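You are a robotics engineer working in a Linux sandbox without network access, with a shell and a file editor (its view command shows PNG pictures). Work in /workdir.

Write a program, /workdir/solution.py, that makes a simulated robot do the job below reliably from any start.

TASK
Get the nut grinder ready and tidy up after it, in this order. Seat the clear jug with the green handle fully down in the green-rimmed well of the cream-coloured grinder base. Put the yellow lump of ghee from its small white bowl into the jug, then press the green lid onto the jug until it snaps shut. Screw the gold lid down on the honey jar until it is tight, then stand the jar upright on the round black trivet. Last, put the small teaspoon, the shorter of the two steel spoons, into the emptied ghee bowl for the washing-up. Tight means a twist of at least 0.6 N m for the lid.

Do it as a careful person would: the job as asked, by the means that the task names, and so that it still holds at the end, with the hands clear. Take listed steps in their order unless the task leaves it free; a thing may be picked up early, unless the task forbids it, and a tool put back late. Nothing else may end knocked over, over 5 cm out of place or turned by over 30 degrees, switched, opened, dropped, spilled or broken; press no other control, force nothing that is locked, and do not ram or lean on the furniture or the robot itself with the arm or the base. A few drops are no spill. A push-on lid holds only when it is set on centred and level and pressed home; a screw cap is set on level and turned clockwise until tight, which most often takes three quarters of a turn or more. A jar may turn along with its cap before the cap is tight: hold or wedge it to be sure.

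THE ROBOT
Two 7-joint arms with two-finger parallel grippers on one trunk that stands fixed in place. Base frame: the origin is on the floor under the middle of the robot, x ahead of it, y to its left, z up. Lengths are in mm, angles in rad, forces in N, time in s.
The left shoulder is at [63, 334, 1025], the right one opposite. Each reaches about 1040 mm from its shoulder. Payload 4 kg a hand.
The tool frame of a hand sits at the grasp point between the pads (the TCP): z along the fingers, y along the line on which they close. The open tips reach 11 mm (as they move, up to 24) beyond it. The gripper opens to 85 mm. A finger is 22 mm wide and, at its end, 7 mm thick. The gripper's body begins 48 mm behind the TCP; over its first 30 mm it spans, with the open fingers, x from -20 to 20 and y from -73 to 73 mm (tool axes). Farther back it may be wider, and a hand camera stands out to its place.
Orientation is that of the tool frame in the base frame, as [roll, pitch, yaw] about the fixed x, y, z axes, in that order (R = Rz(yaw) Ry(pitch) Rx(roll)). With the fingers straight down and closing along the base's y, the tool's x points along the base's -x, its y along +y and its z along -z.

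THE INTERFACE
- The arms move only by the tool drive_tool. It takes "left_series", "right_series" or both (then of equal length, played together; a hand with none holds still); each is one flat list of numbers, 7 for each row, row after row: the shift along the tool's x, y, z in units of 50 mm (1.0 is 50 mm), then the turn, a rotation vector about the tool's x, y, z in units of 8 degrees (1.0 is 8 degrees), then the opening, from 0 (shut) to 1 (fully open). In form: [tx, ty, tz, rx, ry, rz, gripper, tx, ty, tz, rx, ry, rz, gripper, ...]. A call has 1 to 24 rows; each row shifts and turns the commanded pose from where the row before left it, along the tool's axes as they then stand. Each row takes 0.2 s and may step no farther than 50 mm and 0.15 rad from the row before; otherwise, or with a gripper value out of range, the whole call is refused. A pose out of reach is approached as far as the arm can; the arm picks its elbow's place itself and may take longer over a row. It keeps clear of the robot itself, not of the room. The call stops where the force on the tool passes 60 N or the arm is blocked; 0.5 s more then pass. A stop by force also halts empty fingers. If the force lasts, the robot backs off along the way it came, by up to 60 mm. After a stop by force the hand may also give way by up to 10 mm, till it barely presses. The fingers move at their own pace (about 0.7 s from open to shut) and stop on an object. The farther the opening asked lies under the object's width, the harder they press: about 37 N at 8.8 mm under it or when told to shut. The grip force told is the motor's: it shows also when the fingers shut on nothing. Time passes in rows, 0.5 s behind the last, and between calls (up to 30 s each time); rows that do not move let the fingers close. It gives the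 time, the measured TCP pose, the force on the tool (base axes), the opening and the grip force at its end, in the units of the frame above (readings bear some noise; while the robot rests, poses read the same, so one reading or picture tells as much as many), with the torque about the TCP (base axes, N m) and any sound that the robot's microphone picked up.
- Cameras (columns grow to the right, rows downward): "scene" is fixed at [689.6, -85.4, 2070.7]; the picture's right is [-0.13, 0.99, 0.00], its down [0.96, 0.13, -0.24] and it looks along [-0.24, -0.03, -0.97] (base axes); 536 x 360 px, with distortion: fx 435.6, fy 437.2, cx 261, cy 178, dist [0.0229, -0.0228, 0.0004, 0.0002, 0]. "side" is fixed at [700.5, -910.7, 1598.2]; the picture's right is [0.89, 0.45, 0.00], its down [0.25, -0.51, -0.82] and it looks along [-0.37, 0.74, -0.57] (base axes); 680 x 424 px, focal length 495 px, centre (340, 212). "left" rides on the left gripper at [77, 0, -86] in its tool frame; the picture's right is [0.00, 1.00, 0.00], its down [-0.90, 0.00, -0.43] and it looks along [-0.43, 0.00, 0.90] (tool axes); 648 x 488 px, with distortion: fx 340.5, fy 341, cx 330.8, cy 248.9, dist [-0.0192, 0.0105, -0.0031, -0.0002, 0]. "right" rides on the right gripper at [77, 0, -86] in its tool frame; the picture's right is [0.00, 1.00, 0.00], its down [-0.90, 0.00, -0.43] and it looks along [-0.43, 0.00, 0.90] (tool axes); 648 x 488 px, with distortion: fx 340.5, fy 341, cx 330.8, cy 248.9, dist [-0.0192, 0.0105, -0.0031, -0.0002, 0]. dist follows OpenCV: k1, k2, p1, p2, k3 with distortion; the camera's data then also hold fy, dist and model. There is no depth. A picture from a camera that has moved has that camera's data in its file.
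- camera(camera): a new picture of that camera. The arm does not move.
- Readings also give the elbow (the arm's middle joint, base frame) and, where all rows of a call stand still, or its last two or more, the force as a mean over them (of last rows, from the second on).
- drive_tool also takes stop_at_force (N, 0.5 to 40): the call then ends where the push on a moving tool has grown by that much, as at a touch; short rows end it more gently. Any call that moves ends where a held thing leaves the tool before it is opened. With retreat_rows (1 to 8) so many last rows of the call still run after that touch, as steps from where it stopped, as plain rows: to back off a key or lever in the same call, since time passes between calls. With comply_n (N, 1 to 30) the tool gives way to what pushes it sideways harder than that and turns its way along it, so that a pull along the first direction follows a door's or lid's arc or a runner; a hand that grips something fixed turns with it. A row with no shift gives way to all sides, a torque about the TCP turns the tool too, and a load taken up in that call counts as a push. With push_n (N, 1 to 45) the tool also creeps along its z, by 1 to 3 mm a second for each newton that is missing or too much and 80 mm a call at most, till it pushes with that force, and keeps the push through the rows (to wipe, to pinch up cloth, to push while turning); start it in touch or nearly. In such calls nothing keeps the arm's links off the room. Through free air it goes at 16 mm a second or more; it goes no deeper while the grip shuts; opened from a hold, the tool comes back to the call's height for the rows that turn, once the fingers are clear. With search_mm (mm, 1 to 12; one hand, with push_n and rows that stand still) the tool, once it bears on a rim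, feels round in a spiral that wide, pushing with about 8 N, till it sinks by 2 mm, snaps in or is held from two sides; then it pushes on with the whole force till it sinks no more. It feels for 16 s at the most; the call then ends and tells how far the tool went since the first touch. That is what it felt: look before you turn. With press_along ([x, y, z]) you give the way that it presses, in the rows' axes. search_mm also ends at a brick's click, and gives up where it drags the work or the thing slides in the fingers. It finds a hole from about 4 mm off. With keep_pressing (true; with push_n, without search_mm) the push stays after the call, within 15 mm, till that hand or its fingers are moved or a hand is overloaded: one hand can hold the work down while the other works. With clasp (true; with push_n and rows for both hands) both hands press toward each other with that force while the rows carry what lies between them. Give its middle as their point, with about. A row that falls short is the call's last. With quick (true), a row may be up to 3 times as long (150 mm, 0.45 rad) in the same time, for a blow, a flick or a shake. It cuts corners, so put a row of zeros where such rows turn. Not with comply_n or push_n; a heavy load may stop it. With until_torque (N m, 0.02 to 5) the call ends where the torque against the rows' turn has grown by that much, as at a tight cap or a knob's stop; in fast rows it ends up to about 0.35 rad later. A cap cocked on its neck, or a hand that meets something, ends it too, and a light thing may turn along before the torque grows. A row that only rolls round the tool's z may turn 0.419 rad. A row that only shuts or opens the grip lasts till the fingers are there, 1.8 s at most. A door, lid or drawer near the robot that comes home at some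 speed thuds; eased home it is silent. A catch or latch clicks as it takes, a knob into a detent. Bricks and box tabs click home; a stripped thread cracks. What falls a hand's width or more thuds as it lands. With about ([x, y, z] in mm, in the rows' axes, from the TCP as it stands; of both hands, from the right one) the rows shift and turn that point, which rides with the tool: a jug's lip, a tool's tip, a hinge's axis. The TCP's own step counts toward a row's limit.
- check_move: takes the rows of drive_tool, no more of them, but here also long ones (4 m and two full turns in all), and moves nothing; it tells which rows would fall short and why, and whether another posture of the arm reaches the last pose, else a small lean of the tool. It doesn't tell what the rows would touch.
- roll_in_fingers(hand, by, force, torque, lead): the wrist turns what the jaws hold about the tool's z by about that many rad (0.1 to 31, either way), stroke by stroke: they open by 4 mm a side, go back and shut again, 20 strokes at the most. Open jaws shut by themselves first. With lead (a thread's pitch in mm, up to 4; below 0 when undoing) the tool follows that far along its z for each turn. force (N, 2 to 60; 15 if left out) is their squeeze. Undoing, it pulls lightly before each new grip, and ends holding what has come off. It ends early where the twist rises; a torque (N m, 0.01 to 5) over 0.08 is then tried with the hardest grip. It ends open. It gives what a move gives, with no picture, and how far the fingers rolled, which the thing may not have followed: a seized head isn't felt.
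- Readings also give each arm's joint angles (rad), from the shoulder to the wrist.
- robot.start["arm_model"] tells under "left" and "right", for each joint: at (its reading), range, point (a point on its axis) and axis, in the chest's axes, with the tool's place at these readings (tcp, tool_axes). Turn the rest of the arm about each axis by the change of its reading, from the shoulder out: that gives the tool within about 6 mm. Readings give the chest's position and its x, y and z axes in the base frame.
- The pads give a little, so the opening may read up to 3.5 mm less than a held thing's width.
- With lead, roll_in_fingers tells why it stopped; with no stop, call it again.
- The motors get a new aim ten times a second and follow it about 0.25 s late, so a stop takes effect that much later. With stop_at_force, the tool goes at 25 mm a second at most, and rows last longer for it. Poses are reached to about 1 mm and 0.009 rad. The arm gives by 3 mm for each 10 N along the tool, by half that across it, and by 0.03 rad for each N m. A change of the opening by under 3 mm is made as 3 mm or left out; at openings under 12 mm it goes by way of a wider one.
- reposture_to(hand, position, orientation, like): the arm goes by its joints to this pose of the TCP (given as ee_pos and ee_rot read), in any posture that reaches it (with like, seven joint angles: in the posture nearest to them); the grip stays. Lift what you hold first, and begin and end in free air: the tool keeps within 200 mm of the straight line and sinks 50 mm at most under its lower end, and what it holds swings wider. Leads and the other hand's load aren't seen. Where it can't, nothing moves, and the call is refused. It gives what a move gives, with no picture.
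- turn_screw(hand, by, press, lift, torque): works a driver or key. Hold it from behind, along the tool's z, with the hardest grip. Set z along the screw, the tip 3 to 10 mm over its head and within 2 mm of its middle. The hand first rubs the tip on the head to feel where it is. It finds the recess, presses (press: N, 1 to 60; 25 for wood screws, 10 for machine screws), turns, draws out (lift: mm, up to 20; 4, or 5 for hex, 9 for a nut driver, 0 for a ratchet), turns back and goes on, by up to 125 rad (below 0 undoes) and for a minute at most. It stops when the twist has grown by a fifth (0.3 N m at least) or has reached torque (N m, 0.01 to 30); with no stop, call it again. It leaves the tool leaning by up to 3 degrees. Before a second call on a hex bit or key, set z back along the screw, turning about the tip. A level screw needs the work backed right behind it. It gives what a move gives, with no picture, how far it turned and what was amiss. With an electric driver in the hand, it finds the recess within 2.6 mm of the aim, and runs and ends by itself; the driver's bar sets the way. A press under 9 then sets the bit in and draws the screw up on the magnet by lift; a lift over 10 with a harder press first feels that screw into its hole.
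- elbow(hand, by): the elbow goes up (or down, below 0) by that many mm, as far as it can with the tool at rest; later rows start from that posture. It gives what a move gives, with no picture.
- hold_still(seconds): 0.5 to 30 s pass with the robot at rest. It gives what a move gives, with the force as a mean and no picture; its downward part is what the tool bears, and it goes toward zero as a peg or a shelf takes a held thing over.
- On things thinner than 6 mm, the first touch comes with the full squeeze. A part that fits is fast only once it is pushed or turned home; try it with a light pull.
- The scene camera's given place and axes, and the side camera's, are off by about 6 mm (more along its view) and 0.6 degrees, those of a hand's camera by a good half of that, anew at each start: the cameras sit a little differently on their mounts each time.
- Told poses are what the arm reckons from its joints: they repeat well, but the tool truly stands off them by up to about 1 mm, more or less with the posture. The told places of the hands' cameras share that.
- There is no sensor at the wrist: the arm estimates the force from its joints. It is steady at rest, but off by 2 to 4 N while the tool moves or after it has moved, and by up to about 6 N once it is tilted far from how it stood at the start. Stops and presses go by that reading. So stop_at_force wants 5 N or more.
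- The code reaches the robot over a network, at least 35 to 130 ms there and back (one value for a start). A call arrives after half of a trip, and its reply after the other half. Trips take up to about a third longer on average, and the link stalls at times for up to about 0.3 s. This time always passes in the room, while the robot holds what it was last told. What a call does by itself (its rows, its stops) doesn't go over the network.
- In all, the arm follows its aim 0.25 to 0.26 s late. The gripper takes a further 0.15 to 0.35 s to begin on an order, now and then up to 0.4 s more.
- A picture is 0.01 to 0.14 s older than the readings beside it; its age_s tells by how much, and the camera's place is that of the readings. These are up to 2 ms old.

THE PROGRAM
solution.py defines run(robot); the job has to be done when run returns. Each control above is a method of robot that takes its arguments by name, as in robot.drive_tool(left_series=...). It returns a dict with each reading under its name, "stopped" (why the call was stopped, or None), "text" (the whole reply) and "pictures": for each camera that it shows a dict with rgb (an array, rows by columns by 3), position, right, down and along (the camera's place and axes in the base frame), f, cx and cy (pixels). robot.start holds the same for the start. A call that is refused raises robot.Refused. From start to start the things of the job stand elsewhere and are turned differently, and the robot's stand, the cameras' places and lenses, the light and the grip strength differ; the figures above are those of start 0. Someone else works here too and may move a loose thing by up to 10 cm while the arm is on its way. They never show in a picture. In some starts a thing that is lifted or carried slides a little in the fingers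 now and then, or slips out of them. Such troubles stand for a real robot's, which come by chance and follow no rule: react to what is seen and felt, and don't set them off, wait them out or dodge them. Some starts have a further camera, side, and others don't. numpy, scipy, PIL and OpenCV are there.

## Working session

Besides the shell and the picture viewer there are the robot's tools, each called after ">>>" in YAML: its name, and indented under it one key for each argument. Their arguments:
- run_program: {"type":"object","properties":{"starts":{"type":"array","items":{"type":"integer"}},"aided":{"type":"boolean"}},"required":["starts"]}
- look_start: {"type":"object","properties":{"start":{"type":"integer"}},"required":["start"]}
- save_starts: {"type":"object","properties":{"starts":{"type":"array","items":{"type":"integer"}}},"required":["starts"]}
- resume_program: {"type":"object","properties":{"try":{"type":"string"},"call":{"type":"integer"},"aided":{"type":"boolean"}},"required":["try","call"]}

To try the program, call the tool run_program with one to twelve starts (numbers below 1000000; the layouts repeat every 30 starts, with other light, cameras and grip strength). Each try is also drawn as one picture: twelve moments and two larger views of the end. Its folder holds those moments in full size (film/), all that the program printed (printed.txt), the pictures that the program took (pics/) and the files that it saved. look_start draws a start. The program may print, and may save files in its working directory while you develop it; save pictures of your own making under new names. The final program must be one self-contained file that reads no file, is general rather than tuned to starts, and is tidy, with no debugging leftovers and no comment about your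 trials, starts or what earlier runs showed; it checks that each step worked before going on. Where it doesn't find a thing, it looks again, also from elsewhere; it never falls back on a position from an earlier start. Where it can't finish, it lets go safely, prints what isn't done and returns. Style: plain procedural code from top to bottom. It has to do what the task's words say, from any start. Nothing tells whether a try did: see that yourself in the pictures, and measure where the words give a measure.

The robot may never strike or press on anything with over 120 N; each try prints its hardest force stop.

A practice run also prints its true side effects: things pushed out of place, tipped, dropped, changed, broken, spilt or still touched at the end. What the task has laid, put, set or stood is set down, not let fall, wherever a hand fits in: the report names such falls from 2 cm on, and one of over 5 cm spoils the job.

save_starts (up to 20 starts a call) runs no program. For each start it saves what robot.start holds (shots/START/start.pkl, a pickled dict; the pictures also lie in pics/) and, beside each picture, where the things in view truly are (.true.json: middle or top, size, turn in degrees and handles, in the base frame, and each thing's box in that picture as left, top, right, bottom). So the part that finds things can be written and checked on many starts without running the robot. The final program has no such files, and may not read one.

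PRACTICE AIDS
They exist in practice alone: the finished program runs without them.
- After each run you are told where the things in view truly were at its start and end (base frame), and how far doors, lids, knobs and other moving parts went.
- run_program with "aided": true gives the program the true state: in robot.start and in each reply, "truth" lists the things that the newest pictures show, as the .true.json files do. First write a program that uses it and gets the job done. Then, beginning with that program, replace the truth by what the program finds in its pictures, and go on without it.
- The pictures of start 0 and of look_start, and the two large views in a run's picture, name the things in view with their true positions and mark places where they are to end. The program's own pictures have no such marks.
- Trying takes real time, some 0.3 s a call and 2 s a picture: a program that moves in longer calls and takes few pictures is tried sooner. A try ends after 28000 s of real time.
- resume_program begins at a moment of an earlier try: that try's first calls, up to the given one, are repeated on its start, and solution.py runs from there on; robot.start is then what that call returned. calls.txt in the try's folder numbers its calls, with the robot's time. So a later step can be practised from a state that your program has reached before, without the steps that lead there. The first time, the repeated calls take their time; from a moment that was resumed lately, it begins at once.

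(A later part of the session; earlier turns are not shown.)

>>> run_program:
  starts: [5030,5031,5032,5033,5034,5035,5036,5037,5038,5039]

```text
start 5030: the program ran to its end; ended at 623 s after 347 calls; force stops 0; side effects: none; picture: runs/056_start5030/film.png
truly, at the start (base frame, mm): grinder jug middle [500.0, -413.0, 955.0], turned 1.0 degrees; grinder well top [430.0, -190.0, 973.0], turned 90.0 degrees; ghee lump middle [534.0, 285.0, 919.0]; honey jar middle [441.0, -29.0, 948.0], turned 79.0 degrees; trivet middle [379.0, 347.0, 909.0], turned 179.0 degrees; teaspoon middle [580.0, -230.0, 907.0], turned 90.0 degrees; ghee bowl middle [535.0, 285.0, 925.0], turned 90.0 degrees; nut grinder middle [443.0, -190.0, 944.0], turned 90.0 degrees; lid middle [410.0, 110.0, 907.0], turned 90.0 degrees; nut grinder plug middle [337.0, -380.0, 978.0], turned 90.0 degrees; pulse key middle [519.0, -190.0, 931.0], slid to -0.0 (shut 0.0, open 2.0); nut grinder cord middle [372.0, -328.0, 910.0]; pumpkin seed bowl middle [540.0, 169.0, 925.0], turned 90.0 degrees; cashew bowl middle [596.0, 68.0, 925.0], turned 90.0 degrees; date middle [624.0, 179.0, 947.0], turned 87.0 degrees; date middle [607.0, 213.0, 941.0], turned 90.0 degrees
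truly, at the end (base frame, mm): grinder jug middle [410.0, -184.0, 1029.0], turned 167.0 degrees; grinder well top [430.0, -190.0, 973.0], turned 90.0 degrees; ghee lump middle [417.0, -217.0, 995.0]; honey jar middle [378.0, 348.0, 966.0], turned 70.0 degrees; trivet middle [379.0, 347.0, 909.0], turned 179.0 degrees; teaspoon middle [563.0, 316.0, 942.0], turned -130.0 degrees; ghee bowl middle [535.0, 285.0, 925.0], turned 87.0 degrees; lid middle [378.0, 348.0, 1011.0], turned 93.0 degrees; nut grinder plug middle [337.0, -380.0, 978.0], turned 90.0 degrees; grinder lid middle [431.0, -189.0, 1093.0], turned 84.0 degrees; nut grinder cord middle [372.0, -328.0, 910.0]; side plate middle [430.0, -600.0, 910.0], turned 90.0 degrees; grinder beater middle [429.0, -188.0, 990.0], turned to -8.8 degrees (shut 0.0, open 360.0); wooden spatula middle [590.0, 495.0, 906.0], turned 178.0 degrees; nut grinder middle [443.0, -190.0, 944.0], turned 90.0 degrees; cardamom bowl middle [636.0, 342.0, 925.0], turned 90.0 degrees
truly, parts that move: pulse key slides from 0 (shut) to 2 (open) mm: -0 at the start, -0 to -0 on the way, -0 at the end; grinder beater turns from 0 (shut) to 360 (open) degrees: 0 at the start, -9.9 to 0 on the way, -8.8 at the end; kitchen scale tare button slides from 0 (shut) to 2 (open) mm: -0 at the start, -0 to -0 on the way, -0 at the end
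All done.

start 5031: the program ran to its end; ended at 1405 s after 691 calls; force stops 0; side effects: teaspoon was dropped, not set down; teaspoon was let fall 7 cm into its place; picture: runs/056_start5031/film.png
truly, at the start (base frame, mm): grinder jug middle [520.0, -278.0, 955.0], turned 90.0 degrees; grinder well top [430.0, -90.0, 973.0], turned 90.0 degrees; ghee lump middle [534.0, 386.0, 919.0]; honey jar middle [314.0, 265.0, 948.0], turned -26.0 degrees; trivet middle [328.0, 434.0, 909.0], turned -168.0 degrees; teaspoon middle [580.0, -130.0, 907.0], turned 90.0 degrees; ghee bowl middle [535.0, 385.0, 925.0], turned 90.0 degrees; lid middle [410.0, 210.0, 907.0], turned 90.0 degrees; nut grinder middle [443.0, -90.0, 944.0], turned 90.0 degrees; nut grinder plug middle [337.0, -280.0, 978.0], turned 90.0 degrees; pulse key middle [519.0, -90.0, 931.0], slid to -0.0 (shut 0.0, open 2.0); nut grinder cord middle [372.0, -228.0, 910.0]; pumpkin seed bowl middle [540.0, 269.0, 925.0], turned 90.0 degrees; cashew bowl middle [596.0, 168.0, 925.0], turned 90.0 degrees; date middle [624.0, 279.0, 947.0], turned 87.0 degrees; date middle [607.0, 313.0, 941.0], turned 90.0 degrees
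truly, at the end (base frame, mm): grinder jug middle [410.0, -83.0, 1029.0], turned 162.0 degrees; grinder well top [430.0, -90.0, 973.0], turned 90.0 degrees; ghee lump middle [440.0, -59.0, 1001.0]; honey jar middle [329.0, 434.0, 966.0], turned -27.0 degrees; trivet middle [328.0, 434.0, 909.0], turned -168.0 degrees; teaspoon middle [704.0, -201.0, 917.0], turned -126.0 degrees; ghee bowl middle [535.0, 385.0, 925.0], turned 90.0 degrees; lid middle [329.0, 434.0, 1011.0], turned 131.0 degrees; nut grinder plug middle [337.0, -280.0, 978.0], turned 90.0 degrees; side plate middle [430.0, -500.0, 910.0], turned 90.0 degrees; nut grinder cord middle [372.0, -228.0, 910.0]; pumpkin seed bowl middle [540.0, 269.0, 925.0], turned 90.0 degrees; date middle [607.0, 313.0, 941.0], turned 90.0 degrees; grinder lid middle [430.0, -90.0, 1093.0], turned 88.0 degrees; cardamom bowl middle [636.0, 442.0, 925.0], turned 90.0 degrees; wooden spatula middle [590.0, 595.0, 906.0], turned 178.0 degrees
truly, parts that move: pulse key slides from 0 (shut) to 2 (open) mm: -0 at the start, -0 to -0 on the way, -0 at the end; grinder beater turns from 0 (shut) to 360 (open) degrees: 0 at the start, 0 to 1.7 on the way, 1.7 at the end; kitchen scale tare button slides from 0 (shut) to 2 (open) mm: -0 at the start, -0 to -0 on the way, -0 at the end
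Setback while trying to put the teaspoon into the ghee bowl: stopped in row 6 (right hand): the held thing left the tool; the commanded pose is now the measured one
Setback while trying to put the teaspoon into the ghee bowl: stopped in row 6 (right hand): the held thing left the tool; the commanded pose is now the measured one
Setback while trying to put the teaspoon into the ghee bowl: the teaspoon is not to be seen
Setback while trying to put the teaspoon into the ghee bowl: the teaspoon is not to be seen
Setback while trying to put the teaspoon into the ghee bowl: the teaspoon is not to be seen
Setback while trying to put the teaspoon into the ghee bowl: the teaspoon is not to be seen
Setback while trying to put the teaspoon into the ghee bowl: the teaspoon is not to be seen
Not done: put the teaspoon into the ghee bowl

start 5032: the program ran to its end; ended at 622 s after 345 calls; force stops 0; side effects: none; picture: runs/056_start5032/film.png
truly, at the start (base frame, mm): grinder jug middle [522.0, -351.0, 955.0], turned 89.0 degrees; grinder well top [430.0, -140.0, 973.0], turned 90.0 degrees; ghee lump middle [534.0, 336.0, 919.0]; honey jar middle [302.0, 120.0, 948.0], turned -8.0 degrees; trivet middle [352.0, 330.0, 909.0], turned 179.0 degrees; teaspoon middle [580.0, -180.0, 907.0], turned 90.0 degrees; ghee bowl middle [535.0, 335.0, 925.0], turned 90.0 degrees; nut grinder plug middle [337.0, -330.0, 978.0], turned 90.0 degrees; nut grinder middle [443.0, -140.0, 944.0], turned 90.0 degrees; lid middle [410.0, 160.0, 907.0], turned 90.0 degrees; nut grinder cord middle [372.0, -278.0, 910.0]; pulse key middle [519.0, -140.0, 931.0], slid to -0.0 (shut 0.0, open 2.0); pumpkin seed bowl middle [540.0, 219.0, 925.0], turned 90.0 degrees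; cashew bowl middle [596.0, 118.0, 925.0], turned 90.0 degrees; grinder lid middle [570.0, -20.0, 918.0], turned 90.0 degrees; date middle [624.0, 229.0, 947.0], turned 87.0 degrees
truly, at the end (base frame, mm): grinder jug middle [409.0, -134.0, 1029.0], turned 165.0 degrees; grinder well top [430.0, -140.0, 973.0], turned 90.0 degrees; ghee lump middle [435.0, -119.0, 1004.0]; honey jar middle [353.0, 330.0, 966.0], turned -8.0 degrees; trivet middle [352.0, 330.0, 909.0], turned 179.0 degrees; teaspoon middle [566.0, 369.0, 943.0], turned -132.0 degrees; ghee bowl middle [536.0, 337.0, 925.0], turned 83.0 degrees; lid middle [353.0, 330.0, 1011.0], turned 68.0 degrees; nut grinder plug middle [337.0, -330.0, 978.0], turned 90.0 degrees; side plate middle [430.0, -550.0, 910.0], turned 90.0 degrees; nut grinder cord middle [372.0, -278.0, 910.0]; grinder lid middle [430.0, -139.0, 1093.0], turned 85.0 degrees; wooden spatula middle [590.0, 545.0, 906.0], turned 178.0 degrees; cardamom bowl middle [636.0, 392.0, 925.0], turned 90.0 degrees; pumpkin seed bowl middle [540.0, 219.0, 925.0], turned 90.0 degrees; date middle [607.0, 263.0, 941.0], turned 90.0 degrees
truly, parts that move: pulse key slides from 0 (shut) to 2 (open) mm: -0 at the start, -0 to -0 on the way, -0 at the end; grinder beater turns from 0 (shut) to 360 (open) degrees: 0 at the start, -0.9 to 0 on the way, -0.9 at the end
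All done.

start 5033: the program ran to its end; ended at 622 s after 335 calls; force stops 0; side effects: none; picture: runs/056_start5033/film.png
truly, at the start (base frame, mm): grinder jug middle [570.0, -328.0, 955.0], turned 90.0 degrees; grinder well top [480.0, -140.0, 973.0], turned 90.0 degrees; ghee lump middle [584.0, 336.0, 919.0]; honey jar middle [354.0, 78.0, 948.0], turned -70.0 degrees; trivet middle [382.0, 304.0, 909.0], turned 76.0 degrees; teaspoon middle [630.0, -180.0, 907.0], turned 90.0 degrees; ghee bowl middle [585.0, 335.0, 925.0], turned 90.0 degrees; nut grinder plug middle [387.0, -330.0, 978.0], turned 90.0 degrees; nut grinder middle [493.0, -140.0, 944.0], turned 90.0 degrees; lid middle [460.0, 160.0, 907.0], turned 90.0 degrees; nut grinder cord middle [422.0, -278.0, 910.0]; pulse key middle [569.0, -140.0, 931.0], slid to -0.0 (shut 0.0, open 2.0); pumpkin seed bowl middle [590.0, 219.0, 925.0], turned 90.0 degrees; cashew bowl middle [646.0, 118.0, 925.0], turned 90.0 degrees; grinder lid middle [620.0, -20.0, 918.0], turned 90.0 degrees; grinder beater middle [570.0, -348.0, 916.0], turned to 0.0 degrees (shut 0.0, open 360.0)
truly, at the end (base frame, mm): grinder jug middle [460.0, -134.0, 1029.0], turned 165.0 degrees; grinder well top [480.0, -140.0, 973.0], turned 90.0 degrees; ghee lump middle [504.0, -118.0, 1000.0]; honey jar middle [382.0, 305.0, 966.0], turned -70.0 degrees; trivet middle [382.0, 304.0, 909.0], turned 76.0 degrees; teaspoon middle [606.0, 367.0, 941.0], turned -123.0 degrees; ghee bowl middle [587.0, 336.0, 925.0], turned 97.0 degrees; lid middle [382.0, 305.0, 1011.0], turned 83.0 degrees; nut grinder plug middle [387.0, -330.0, 978.0], turned 90.0 degrees; side plate middle [480.0, -550.0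, 910.0], turned 90.0 degrees; nut grinder cord middle [422.0, -278.0, 910.0]; grinder lid middle [481.0, -140.0, 1093.0], turned 85.0 degrees; wooden spatula middle [640.0, 545.0, 906.0], turned 178.0 degrees; nut grinder middle [493.0, -140.0, 944.0], turned 90.0 degrees; pumpkin seed bowl middle [590.0, 219.0, 925.0], turned 90.0 degrees; cardamom bowl middle [686.0, 393.0, 925.0], turned 89.0 degrees
truly, parts that move: pulse key slides from 0 (shut) to 2 (open) mm: -0 at the start, -0 to -0 on the way, -0 at the end; grinder beater turns from 0 (shut) to 360 (open) degrees: 0 at the start, -0.7 to 0 on the way, -0.7 at the end; kitchen scale tare button slides from 0 (shut) to 2 (open) mm: -0 at the start, -0 to -0 on the way, -0 at the end
All done.

start 5034: the program ran to its end; ended at 708 s after 384 calls; force stops 0; side effects: none; picture: runs/056_start5034/film.png
truly, at the start (base frame, mm): grinder jug middle [520.0, -328.0, 955.0], turned 90.0 degrees; grinder well top [430.0, -140.0, 973.0], turned 90.0 degrees; ghee lump middle [534.0, 335.0, 919.0]; honey jar middle [422.0, 6.0, 948.0], turned -119.0 degrees; trivet middle [353.0, 327.0, 909.0], turned -178.0 degrees; teaspoon middle [580.0, -180.0, 907.0], turned 90.0 degrees; ghee bowl middle [535.0, 335.0, 925.0], turned 90.0 degrees; nut grinder middle [443.0, -140.0, 944.0], turned 90.0 degrees; nut grinder plug middle [337.0, -330.0, 978.0], turned 90.0 degrees; lid middle [410.0, 160.0, 907.0], turned 90.0 degrees; nut grinder cord middle [372.0, -278.0, 910.0]; pulse key middle [519.0, -140.0, 931.0], slid to -0.0 (shut 0.0, open 2.0); pumpkin seed bowl middle [540.0, 219.0, 925.0], turned 90.0 degrees; cashew bowl middle [596.0, 118.0, 925.0], turned 90.0 degrees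; grinder lid middle [570.0, -20.0, 918.0], turned 90.0 degrees; date middle [624.0, 229.0, 947.0], turned 87.0 degrees
truly, at the end (base frame, mm): grinder jug middle [409.0, -134.0, 1029.0], turned 166.0 degrees; ghee lump middle [450.0, -112.0, 998.0]; honey jar middle [354.0, 327.0, 966.0], turned -129.0 degrees; trivet middle [353.0, 327.0, 909.0], turned -178.0 degrees; teaspoon middle [560.0, 370.0, 943.0], turned -126.0 degrees; ghee bowl middle [535.0, 336.0, 925.0], turned 89.0 degrees; lid middle [354.0, 327.0, 1011.0], turned 77.0 degrees; nut grinder plug middle [337.0, -330.0, 978.0], turned 90.0 degrees; side plate middle [430.0, -550.0, 910.0], turned 90.0 degrees; nut grinder cord middle [372.0, -278.0, 910.0]; grinder lid middle [429.0, -139.0, 1093.0], turned 87.0 degrees; wooden spatula middle [590.0, 545.0, 906.0], turned 178.0 degrees; cardamom bowl middle [636.0, 392.0, 925.0], turned 90.0 degrees; pumpkin seed bowl middle [540.0, 219.0, 925.0], turned 90.0 degrees; date middle [607.0, 263.0, 941.0], turned 90.0 degrees; date middle [629.0, 297.0, 937.0], turned 35.0 degrees
truly, parts that move: pulse key slides from 0 (shut) to 2 (open) mm: -0 at the start, -0 to -0 on the way, -0 at the end; grinder beater turns from 0 (shut) to 360 (open) degrees: 0 at the start, -0.1 to 0.1 on the way, -0.1 at the end; kitchen scale tare button slides from 0 (shut) to 2 (open) mm: -0 at the start, -0 to -0 on the way, -0 at the end
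Setback while trying to stand the jar on the trivet: the jar slid out of the fingers
All done.

start 5035: the program ran to its end; ended at 659 s after 359 calls; force stops 0; side effects: none; picture: runs/056_start5035/film.png
truly, at the start (base frame, mm): grinder jug middle [520.0, -378.0, 955.0], turned 90.0 degrees; grinder well top [430.0, -190.0, 973.0], turned 90.0 degrees; ghee lump middle [534.0, 285.0, 919.0]; honey jar middle [349.0, 21.0, 948.0], turned 110.0 degrees; trivet middle [330.0, 424.0, 909.0], turned 96.0 degrees; teaspoon middle [580.0, -230.0, 907.0], turned 90.0 degrees; ghee bowl middle [535.0, 285.0, 925.0], turned 90.0 degrees; nut grinder middle [443.0, -190.0, 944.0], turned 90.0 degrees; nut grinder plug middle [337.0, -380.0, 978.0], turned 90.0 degrees; lid middle [410.0, 110.0, 907.0], turned 90.0 degrees; nut grinder cord middle [372.0, -328.0, 910.0]; pulse key middle [519.0, -190.0, 931.0], slid to -0.0 (shut 0.0, open 2.0); pumpkin seed bowl middle [540.0, 169.0, 925.0], turned 90.0 degrees; cashew bowl middle [596.0, 68.0, 925.0], turned 90.0 degrees; date middle [624.0, 179.0, 947.0], turned 87.0 degrees; date middle [607.0, 213.0, 941.0], turned 90.0 degrees
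truly, at the end (base frame, mm): grinder jug middle [410.0, -184.0, 1029.0], turned 166.0 degrees; grinder well top [430.0, -190.0, 973.0], turned 90.0 degrees; ghee lump middle [452.0, -172.0, 998.0]; honey jar middle [330.0, 424.0, 966.0], turned 110.0 degrees; trivet middle [330.0, 424.0, 909.0], turned 96.0 degrees; teaspoon middle [557.0, 321.0, 942.0], turned -118.0 degrees; ghee bowl middle [538.0, 285.0, 925.0], turned 99.0 degrees; lid middle [330.0, 424.0, 1011.0], turned 79.0 degrees; nut grinder plug middle [337.0, -380.0, 978.0], turned 90.0 degrees; grinder lid middle [431.0, -189.0, 1093.0], turned 84.0 degrees; nut grinder cord middle [372.0, -328.0, 910.0]; side plate middle [430.0, -600.0, 910.0], turned 90.0 degrees; wooden spatula middle [590.0, 495.0, 906.0], turned 178.0 degrees; nut grinder middle [443.0, -190.0, 944.0], turned 90.0 degrees; cardamom bowl middle [636.0, 343.0, 925.0], turned 88.0 degrees; pulse key middle [519.0, -190.0, 931.0], slid to -0.0 (shut 0.0, open 2.0)
truly, parts that move: pulse key slides from 0 (shut) to 2 (open) mm: -0 at the start, -0 to -0 on the way, -0 at the end; grinder beater turns from 0 (shut) to 360 (open) degrees: 0 at the start, -31.9 to 0 on the way, -31.9 at the end; kitchen scale tare button slides from 0 (shut) to 2 (open) mm: -0 at the start, -0 to -0 on the way, -0 at the end
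Setback while trying to seat the jug in the grinder's well: the jug is no longer where it was
All done.

start 5036: the program ran to its end; ended at 676 s after 369 calls; force stops 0; side effects: none; picture: runs/056_start5036/film.png
truly, at the start (base frame, mm): grinder jug middle [520.0, -378.0, 955.0], turned 90.0 degrees; grinder well top [430.0, -190.0, 973.0], turned 90.0 degrees; ghee lump middle [534.0, 285.0, 919.0]; honey jar middle [310.0, -6.0, 948.0], turned 170.0 degrees; trivet middle [362.0, 290.0, 909.0], turned -173.0 degrees; teaspoon middle [580.0, -230.0, 907.0], turned 90.0 degrees; ghee bowl middle [535.0, 285.0, 925.0], turned 90.0 degrees; nut grinder middle [443.0, -190.0, 944.0], turned 90.0 degrees; nut grinder plug middle [337.0, -380.0, 978.0], turned 90.0 degrees; lid middle [410.0, 110.0, 907.0], turned 90.0 degrees; pulse key middle [519.0, -190.0, 931.0], slid to -0.0 (shut 0.0, open 2.0); nut grinder cord middle [372.0, -328.0, 910.0]; pumpkin seed bowl middle [540.0, 169.0, 925.0], turned 90.0 degrees; cashew bowl middle [596.0, 68.0, 925.0], turned 90.0 degrees; date middle [624.0, 179.0, 947.0], turned 87.0 degrees; grinder lid middle [570.0, -70.0, 918.0], turned 90.0 degrees
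truly, at the end (base frame, mm): grinder jug middle [409.0, -185.0, 1029.0], turned 166.0 degrees; grinder well top [430.0, -190.0, 973.0], turned 90.0 degrees; ghee lump middle [424.0, -220.0, 999.0]; honey jar middle [362.0, 291.0, 966.0], turned -174.0 degrees; trivet middle [362.0, 290.0, 909.0], turned -173.0 degrees; teaspoon middle [562.0, 316.0, 942.0], turned -127.0 degrees; ghee bowl middle [537.0, 284.0, 925.0], turned 91.0 degrees; nut grinder plug middle [337.0, -380.0, 978.0], turned 90.0 degrees; lid middle [362.0, 291.0, 1011.0], turned 92.0 degrees; grinder lid middle [429.0, -191.0, 1093.0], turned 83.0 degrees; nut grinder cord middle [372.0, -328.0, 910.0]; side plate middle [430.0, -600.0, 910.0], turned 90.0 degrees; wooden spatula middle [590.0, 495.0, 906.0], turned 178.0 degrees; nut grinder middle [443.0, -190.0, 944.0], turned 90.0 degrees; cardamom bowl middle [636.0, 342.0, 925.0], turned 90.0 degrees; pulse key middle [519.0, -190.0, 931.0], slid to -0.0 (shut 0.0, open 2.0)
truly, parts that move: pulse key slides from 0 (shut) to 2 (open) mm: -0 at the start, -0 to -0 on the way, -0 at the end; grinder beater turns from 0 (shut) to 360 (open) degrees: 0 at the start, 0 to 5.9 on the way, 5.9 at the end; kitchen scale tare button slides from 0 (shut) to 2 (open) mm: -0 at the start, -0 to -0 on the way, -0 at the end
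Setback while trying to put the ghee into the jug: stopped in row 2 (left hand): the held thing left the tool; the commanded pose is now the measured one
All done.

start 5037: the program ran to its end; ended at 664 s after 357 calls; force stops 0; side effects: none; picture: runs/056_start5037/film.png
truly, at the start (base frame, mm): grinder jug middle [520.0, -328.0, 955.0], turned 90.0 degrees; grinder well top [430.0, -140.0, 973.0], turned 90.0 degrees; ghee lump middle [534.0, 335.0, 919.0]; honey jar middle [298.0, 223.0, 948.0], turned 60.0 degrees; trivet middle [353.0, 397.0, 909.0], turned 6.0 degrees; teaspoon middle [580.0, -180.0, 907.0], turned 90.0 degrees; ghee bowl middle [535.0, 335.0, 925.0], turned 90.0 degrees; nut grinder middle [443.0, -140.0, 944.0], turned 90.0 degrees; lid middle [410.0, 160.0, 907.0], turned 90.0 degrees; nut grinder plug middle [337.0, -330.0, 978.0], turned 90.0 degrees; pulse key middle [519.0, -140.0, 931.0], slid to -0.0 (shut 0.0, open 2.0); nut grinder cord middle [372.0, -278.0, 910.0]; pumpkin seed bowl middle [540.0, 219.0, 925.0], turned 90.0 degrees; cashew bowl middle [596.0, 118.0, 925.0], turned 90.0 degrees; grinder lid middle [570.0, -20.0, 918.0], turned 90.0 degrees; date middle [624.0, 229.0, 947.0], turned 87.0 degrees
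truly, at the end (base frame, mm): grinder jug middle [409.0, -135.0, 1029.0], turned 165.0 degrees; grinder well top [430.0, -140.0, 973.0], turned 90.0 degrees; ghee lump middle [417.0, -122.0, 1002.0]; honey jar middle [354.0, 397.0, 966.0], turned 60.0 degrees; trivet middle [353.0, 397.0, 909.0], turned 6.0 degrees; teaspoon middle [565.0, 375.0, 943.0], turned -132.0 degrees; ghee bowl middle [535.0, 342.0, 925.0], turned 80.0 degrees; lid middle [354.0, 397.0, 1011.0], turned 72.0 degrees; nut grinder plug middle [337.0, -330.0, 978.0], turned 90.0 degrees; side plate middle [430.0, -550.0, 910.0], turned 90.0 degrees; nut grinder cord middle [372.0, -278.0, 910.0]; grinder lid middle [430.0, -140.0, 1093.0], turned 86.0 degrees; wooden spatula middle [590.0, 545.0, 906.0], turned 178.0 degrees; grinder beater middle [428.0, -140.0, 990.0], turned to 8.8 degrees (shut 0.0, open 360.0); cardamom bowl middle [637.0, 393.0, 925.0], turned 89.0 degrees; pumpkin seed bowl middle [540.0, 219.0, 925.0], turned 90.0 degrees
truly, parts that move: pulse key slides from 0 (shut) to 2 (open) mm: -0 at the start, -0 to -0 on the way, -0 at the end; grinder beater turns from 0 (shut) to 360 (open) degrees: 0 at the start, 0 to 8.8 on the way, 8.8 at the end; kitchen scale tare button slides from 0 (shut) to 2 (open) mm: -0 at the start, -0 to -0 on the way, -0 at the end
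Setback while trying to put the ghee into the jug: stopped in row 1 (left hand): the held thing left the tool; the commanded pose is now the measured one
All done.

start 5038: the program ran to its end; ended at 670 s after 359 calls; force stops 0; side effects: none; picture: runs/056_start5038/film.png
truly, at the start (base frame, mm): grinder jug middle [520.0, -328.0, 955.0], turned 90.0 degrees; grinder well top [430.0, -140.0, 973.0], turned 90.0 degrees; ghee lump middle [534.0, 336.0, 919.0]; honey jar middle [317.0, -2.0, 948.0], turned 109.0 degrees; trivet middle [324.0, 448.0, 909.0], turned 5.0 degrees; teaspoon middle [580.0, -180.0, 907.0], turned 90.0 degrees; ghee bowl middle [535.0, 335.0, 925.0], turned 90.0 degrees; nut grinder plug middle [337.0, -330.0, 978.0], turned 90.0 degrees; nut grinder middle [443.0, -140.0, 944.0], turned 90.0 degrees; lid middle [410.0, 160.0, 907.0], turned 90.0 degrees; nut grinder cord middle [372.0, -278.0, 910.0]; pulse key middle [519.0, -140.0, 931.0], slid to -0.0 (shut 0.0, open 2.0); pumpkin seed bowl middle [540.0, 219.0, 925.0], turned 90.0 degrees; cashew bowl middle [596.0, 118.0, 925.0], turned 90.0 degrees; grinder lid middle [570.0, -20.0, 918.0], turned 90.0 degrees; grinder beater middle [520.0, -348.0, 916.0], turned to 0.0 degrees (shut 0.0, open 360.0)
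truly, at the end (base frame, mm): grinder jug middle [409.0, -134.0, 1029.0], turned 164.0 degrees; grinder well top [430.0, -140.0, 973.0], turned 90.0 degrees; ghee lump middle [406.0, -156.0, 1001.0]; honey jar middle [323.0, 449.0, 966.0], turned 123.0 degrees; trivet middle [324.0, 448.0, 909.0], turned 5.0 degrees; teaspoon middle [560.0, 373.0, 943.0], turned -121.0 degrees; ghee bowl middle [537.0, 336.0, 925.0], turned 96.0 degrees; lid middle [323.0, 449.0, 1011.0], turned 85.0 degrees; nut grinder plug middle [337.0, -330.0, 978.0], turned 90.0 degrees; side plate middle [430.0, -550.0, 910.0], turned 90.0 degrees; nut grinder cord middle [372.0, -278.0, 910.0]; grinder lid middle [430.0, -139.0, 1093.0], turned 86.0 degrees; wooden spatula middle [590.0, 545.0, 906.0], turned 178.0 degrees; cardamom bowl middle [636.0, 392.0, 925.0], turned 89.0 degrees; pumpkin seed bowl middle [540.0, 219.0, 925.0], turned 90.0 degrees; date middle [607.0, 263.0, 941.0], turned 90.0 degrees
truly, parts that move: pulse key slides from 0 (shut) to 2 (open) mm: -0 at the start, -0 to -0 on the way, -0 at the end; grinder beater turns from 0 (shut) to 360 (open) degrees: 0 at the start, -3.6 to 0 on the way, -3.4 at the end; kitchen scale tare button slides from 0 (shut) to 2 (open) mm: -0 at the start, -0 to -0 on the way, -0 at the end
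Setback while trying to put the teaspoon into the ghee bowl: the teaspoon is no longer where it was
All done.

start 5039: the program ran to its end; ended at 647 s after 340 calls; force stops 0; side effects: none; picture: runs/056_start5039/film.png
truly, at the start (base frame, mm): grinder jug middle [486.0, -398.0, 955.0], turned 91.0 degrees; grinder well top [430.0, -190.0, 973.0], turned 90.0 degrees; ghee lump middle [534.0, 286.0, 919.0]; honey jar middle [446.0, -53.0, 948.0], turned -178.0 degrees; trivet middle [354.0, 247.0, 909.0], turned -88.0 degrees; teaspoon middle [580.0, -230.0, 907.0], turned 90.0 degrees; ghee bowl middle [535.0, 285.0, 925.0], turned 90.0 degrees; lid middle [410.0, 110.0, 907.0], turned 90.0 degrees; nut grinder plug middle [337.0, -380.0, 978.0], turned 90.0 degrees; nut grinder middle [443.0, -190.0, 944.0], turned 90.0 degrees; pumpkin seed bowl middle [540.0, 169.0, 925.0], turned 90.0 degrees; nut grinder cord middle [372.0, -328.0, 910.0]; cashew bowl middle [596.0, 68.0, 925.0], turned 90.0 degrees; pulse key middle [519.0, -190.0, 931.0], slid to -0.0 (shut 0.0, open 2.0); date middle [624.0, 179.0, 947.0], turned 87.0 degrees; date middle [607.0, 213.0, 941.0], turned 90.0 degrees
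truly, at the end (base frame, mm): grinder jug middle [408.0, -183.0, 1029.0], turned 165.0 degrees; grinder well top [430.0, -190.0, 973.0], turned 90.0 degrees; ghee lump middle [447.0, -165.0, 1000.0]; honey jar middle [354.0, 248.0, 966.0], turned 166.0 degrees; trivet middle [354.0, 247.0, 909.0], turned -88.0 degrees; teaspoon middle [560.0, 320.0, 942.0], turned -126.0 degrees; ghee bowl middle [536.0, 285.0, 925.0], turned 91.0 degrees; nut grinder plug middle [337.0, -380.0, 978.0], turned 90.0 degrees; lid middle [354.0, 248.0, 1011.0], turned 90.0 degrees; grinder lid middle [429.0, -189.0, 1093.0], turned 84.0 degrees; nut grinder cord middle [372.0, -328.0, 910.0]; side plate middle [430.0, -600.0, 910.0], turned 90.0 degrees; wooden spatula middle [590.0, 495.0, 906.0], turned 178.0 degrees; nut grinder middle [443.0, -190.0, 944.0], turned 90.0 degrees; cardamom bowl middle [636.0, 342.0, 925.0], turned 90.0 degrees; pulse key middle [519.0, -190.0, 931.0], slid to -0.0 (shut 0.0, open 2.0)
truly, parts that move: pulse key slides from 0 (shut) to 2 (open) mm: -0 at the start, -0 to -0 on the way, -0 at the end; grinder beater turns from 0 (shut) to 360 (open) degrees: 0 at the start, 0 to 0.8 on the way, 0.8 at the end; kitchen scale tare button slides from 0 (shut) to 2 (open) mm: -0 at the start, -0 to -0 on the way, -0 at the end
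All done.
```

```bash
cd /workdir; ls runs; cmp solution.py dev/final.py && echo same; wc solution.py; cat runs/056_start5031/printed.txt; tail -80 runs/056_start5031/calls.txt | cut -c1-260; ls runs/056_start5031 runs/056_start5031/pics | head -150
```

```text
035_start145
035_start146
035_start148
035_start149
035_start155
035_start161
035_start171
035_start173
035_start176
035_start180
038_start212
038_start216
038_start217
038_start218
038_start223
038_start225
038_start228
038_start229
038_start230
038_start232
038_start234
038_start237
044_start218
044_start229
044_start302
044_start304
044_start307
044_start324
044_start343
044_start353
044_start360
044_start363
045_start305
045_start318
045_start322
045_start336
045_start338
045_start339
045_start342
045_start378
045_start383
045_start387
046_start5010
046_start5011
046_start5012
046_start5013
046_start5014
046_start5015
046_start5016
046_start5017
046_start5018
046_start5019
047_start5020
047_start5021
047_start5022
047_start5023
047_start5024
047_start5025
047_start5026
047_start5027
047_start5028
047_start5029
054_start5027
055_start5027
056_start5030
056_start5031
056_start5032
056_start5033
056_start5034
056_start5035
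056_start5036
056_start5037
056_start5038
056_start5039
same
 1343  8179 60449 solution.py
Setback while trying to put the teaspoon into the ghee bowl: stopped in row 6 (right hand): the held thing left the tool; the commanded pose is now the measured one
Setback while trying to put the teaspoon into the ghee bowl: stopped in row 6 (right hand): the held thing left the tool; the commanded pose is now the measured one
Setback while trying to put the teaspoon into the ghee bowl: the teaspoon is not to be seen
Setback while trying to put the teaspoon into the ghee bowl: the teaspoon is not to be seen
Setback while trying to put the teaspoon into the ghee bowl: the teaspoon is not to be seen
Setback while trying to put the teaspoon into the ghee bowl: the teaspoon is not to be seen
Setback while trying to put the teaspoon into the ghee bowl: the teaspoon is not to be seen
Not done: put the teaspoon into the ghee bowl
612 1210.3 s drive_tool
613 1231.8 s drive_tool
614 1231.9 s camera
615 1235.5 s drive_tool
616 1235.6 s camera
617 1239.2 s drive_tool
618 1239.3 s camera
619 1247.5 s drive_tool
620 1248.5 s drive_tool
621 1248.6 s camera
622 1252.5 s drive_tool
623 1252.6 s camera
624 1256.6 s drive_tool
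625 1256.7 s camera
626 1263.8 s drive_tool
627 1263.9 s camera
628 1268.4 s drive_tool
629 1268.5 s camera
630 1272.1 s drive_tool
631 1272.2 s camera
632 1276.3 s drive_tool
633 1276.4 s camera
634 1281.2 s drive_tool
635 1282.9 s drive_tool
636 1283.0 s camera
637 1284.9 s drive_tool
638 1287.4 s drive_tool
639 1287.5 s camera
640 1291.4 s drive_tool
641 1291.5 s camera
642 1295.2 s drive_tool
643 1295.3 s camera
644 1299.3 s drive_tool
645 1299.4 s camera
646 1301.8 s drive_tool
647 1301.9 s camera
648 1305.4 s drive_tool
649 1305.5 s camera
650 1308.9 s drive_tool
651 1309.0 s camera
652 1310.5 s drive_tool
653 1310.6 s camera
654 1313.6 s drive_tool
655 1313.7 s camera
656 1317.5 s drive_tool
657 1318.9 s drive_tool
658 1319.0 s camera
659 1321.4 s drive_tool
660 1321.5 s camera
661 1324.1 s drive_tool
662 1324.2 s camera
663 1328.4 s drive_tool
664 1328.5 s camera
665 1330.1 s drive_tool
666 1330.2 s camera
667 1332.4 s drive_tool
668 1332.5 s camera
669 1336.3 s drive_tool
670 1357.2 s drive_tool
671 1357.3 s camera
672 1361.0 s drive_tool
673 1361.0 s camera
674 1364.2 s drive_tool
675 1364.3 s camera
676 1372.9 s drive_tool
677 1373.8 s drive_tool
678 1373.9 s camera
679 1378.4 s drive_tool
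680 1378.5 s camera
681 1382.0 s drive_tool
682 1382.1 s camera
683 1388.2 s drive_tool
684 1388.3 s camera
685 1392.5 s drive_tool
686 1392.6 s camera
687 1396.1 s drive_tool
688 1396.2 s camera
689 1400.0 s drive_tool
690 1400.1 s camera
691 1404.6 s drive_tool
runs/056_start5031:
calls.txt
film
film.png
pics
printed.txt
solution.py

runs/056_start5031/pics:
000_left.json
000_left.png
000_right.json
000_right.png
000_scene.json
000_scene.png
000_side.json
000_side.png
007_right.json
007_right.png
009_right.json
009_right.png
012_right.json
012_right.png
014_right.json
014_right.png
017_right.json
017_right.png
019_right.json
019_right.png
023_left.json
023_left.png
025_left.json
025_left.png
028_left.json
028_left.png
030_left.json
030_left.png
033_left.json
033_left.png
035_left.json
035_left.png
040_right.json
040_right.png
043_right.json
043_right.png
045_right.json
045_right.png
050_right.json
050_right.png
052_right.json
052_right.png
059_right.json
059_right.png
068_right.json
068_right.png
070_right.json
070_right.png
075_left.json
075_left.png
078_left.json
078_left.png
082_left.json
082_left.png
086_left.json
086_left.png
089_left.json
089_left.png
103_left.json
103_left.png
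113_left.json
113_left.png
115_left.json
115_left.png
119_right.json
119_right.png
121_right.json
121_right.png
123_right.json
123_right.png
127_right.json
127_right.png
130_right.json
130_right.png
136_right.json
136_right.png
149_right.json
149_right.png
151_right.json
151_right.png
156_left.json
156_left.png
160_right.json
160_right.png
162_right.json
162_right.png
166_right.json
166_right.png
168_right.json
168_right.png
173_right.json
173_right.png
180_right.json
180_right.png
183_right.json
183_right.png
185_right.json
185_right.png
187_right.json
187_right.png
189_right.json
189_right.png
205_right.json
205_right.png
209_right.json
209_right.png
213_right.json
213_right.png
289_left.json
289_left.png
291_left.json
291_left.png
293_left.json
293_left.png
297_right.json
297_right.png
299_right.json
299_right.png
306_right.json
306_right.png
308_right.json
308_right.png
310_right.json
310_right.png
312_right.json
312_right.png
314_right.json
314_right.png
316_right.json
316_right.png
319_left.json
319_left.png
321_left.json
321_left.png
323_left.json
323_left.png
326_left.json
326_left.png
328_left.json
328_left.png
330_left.json
```

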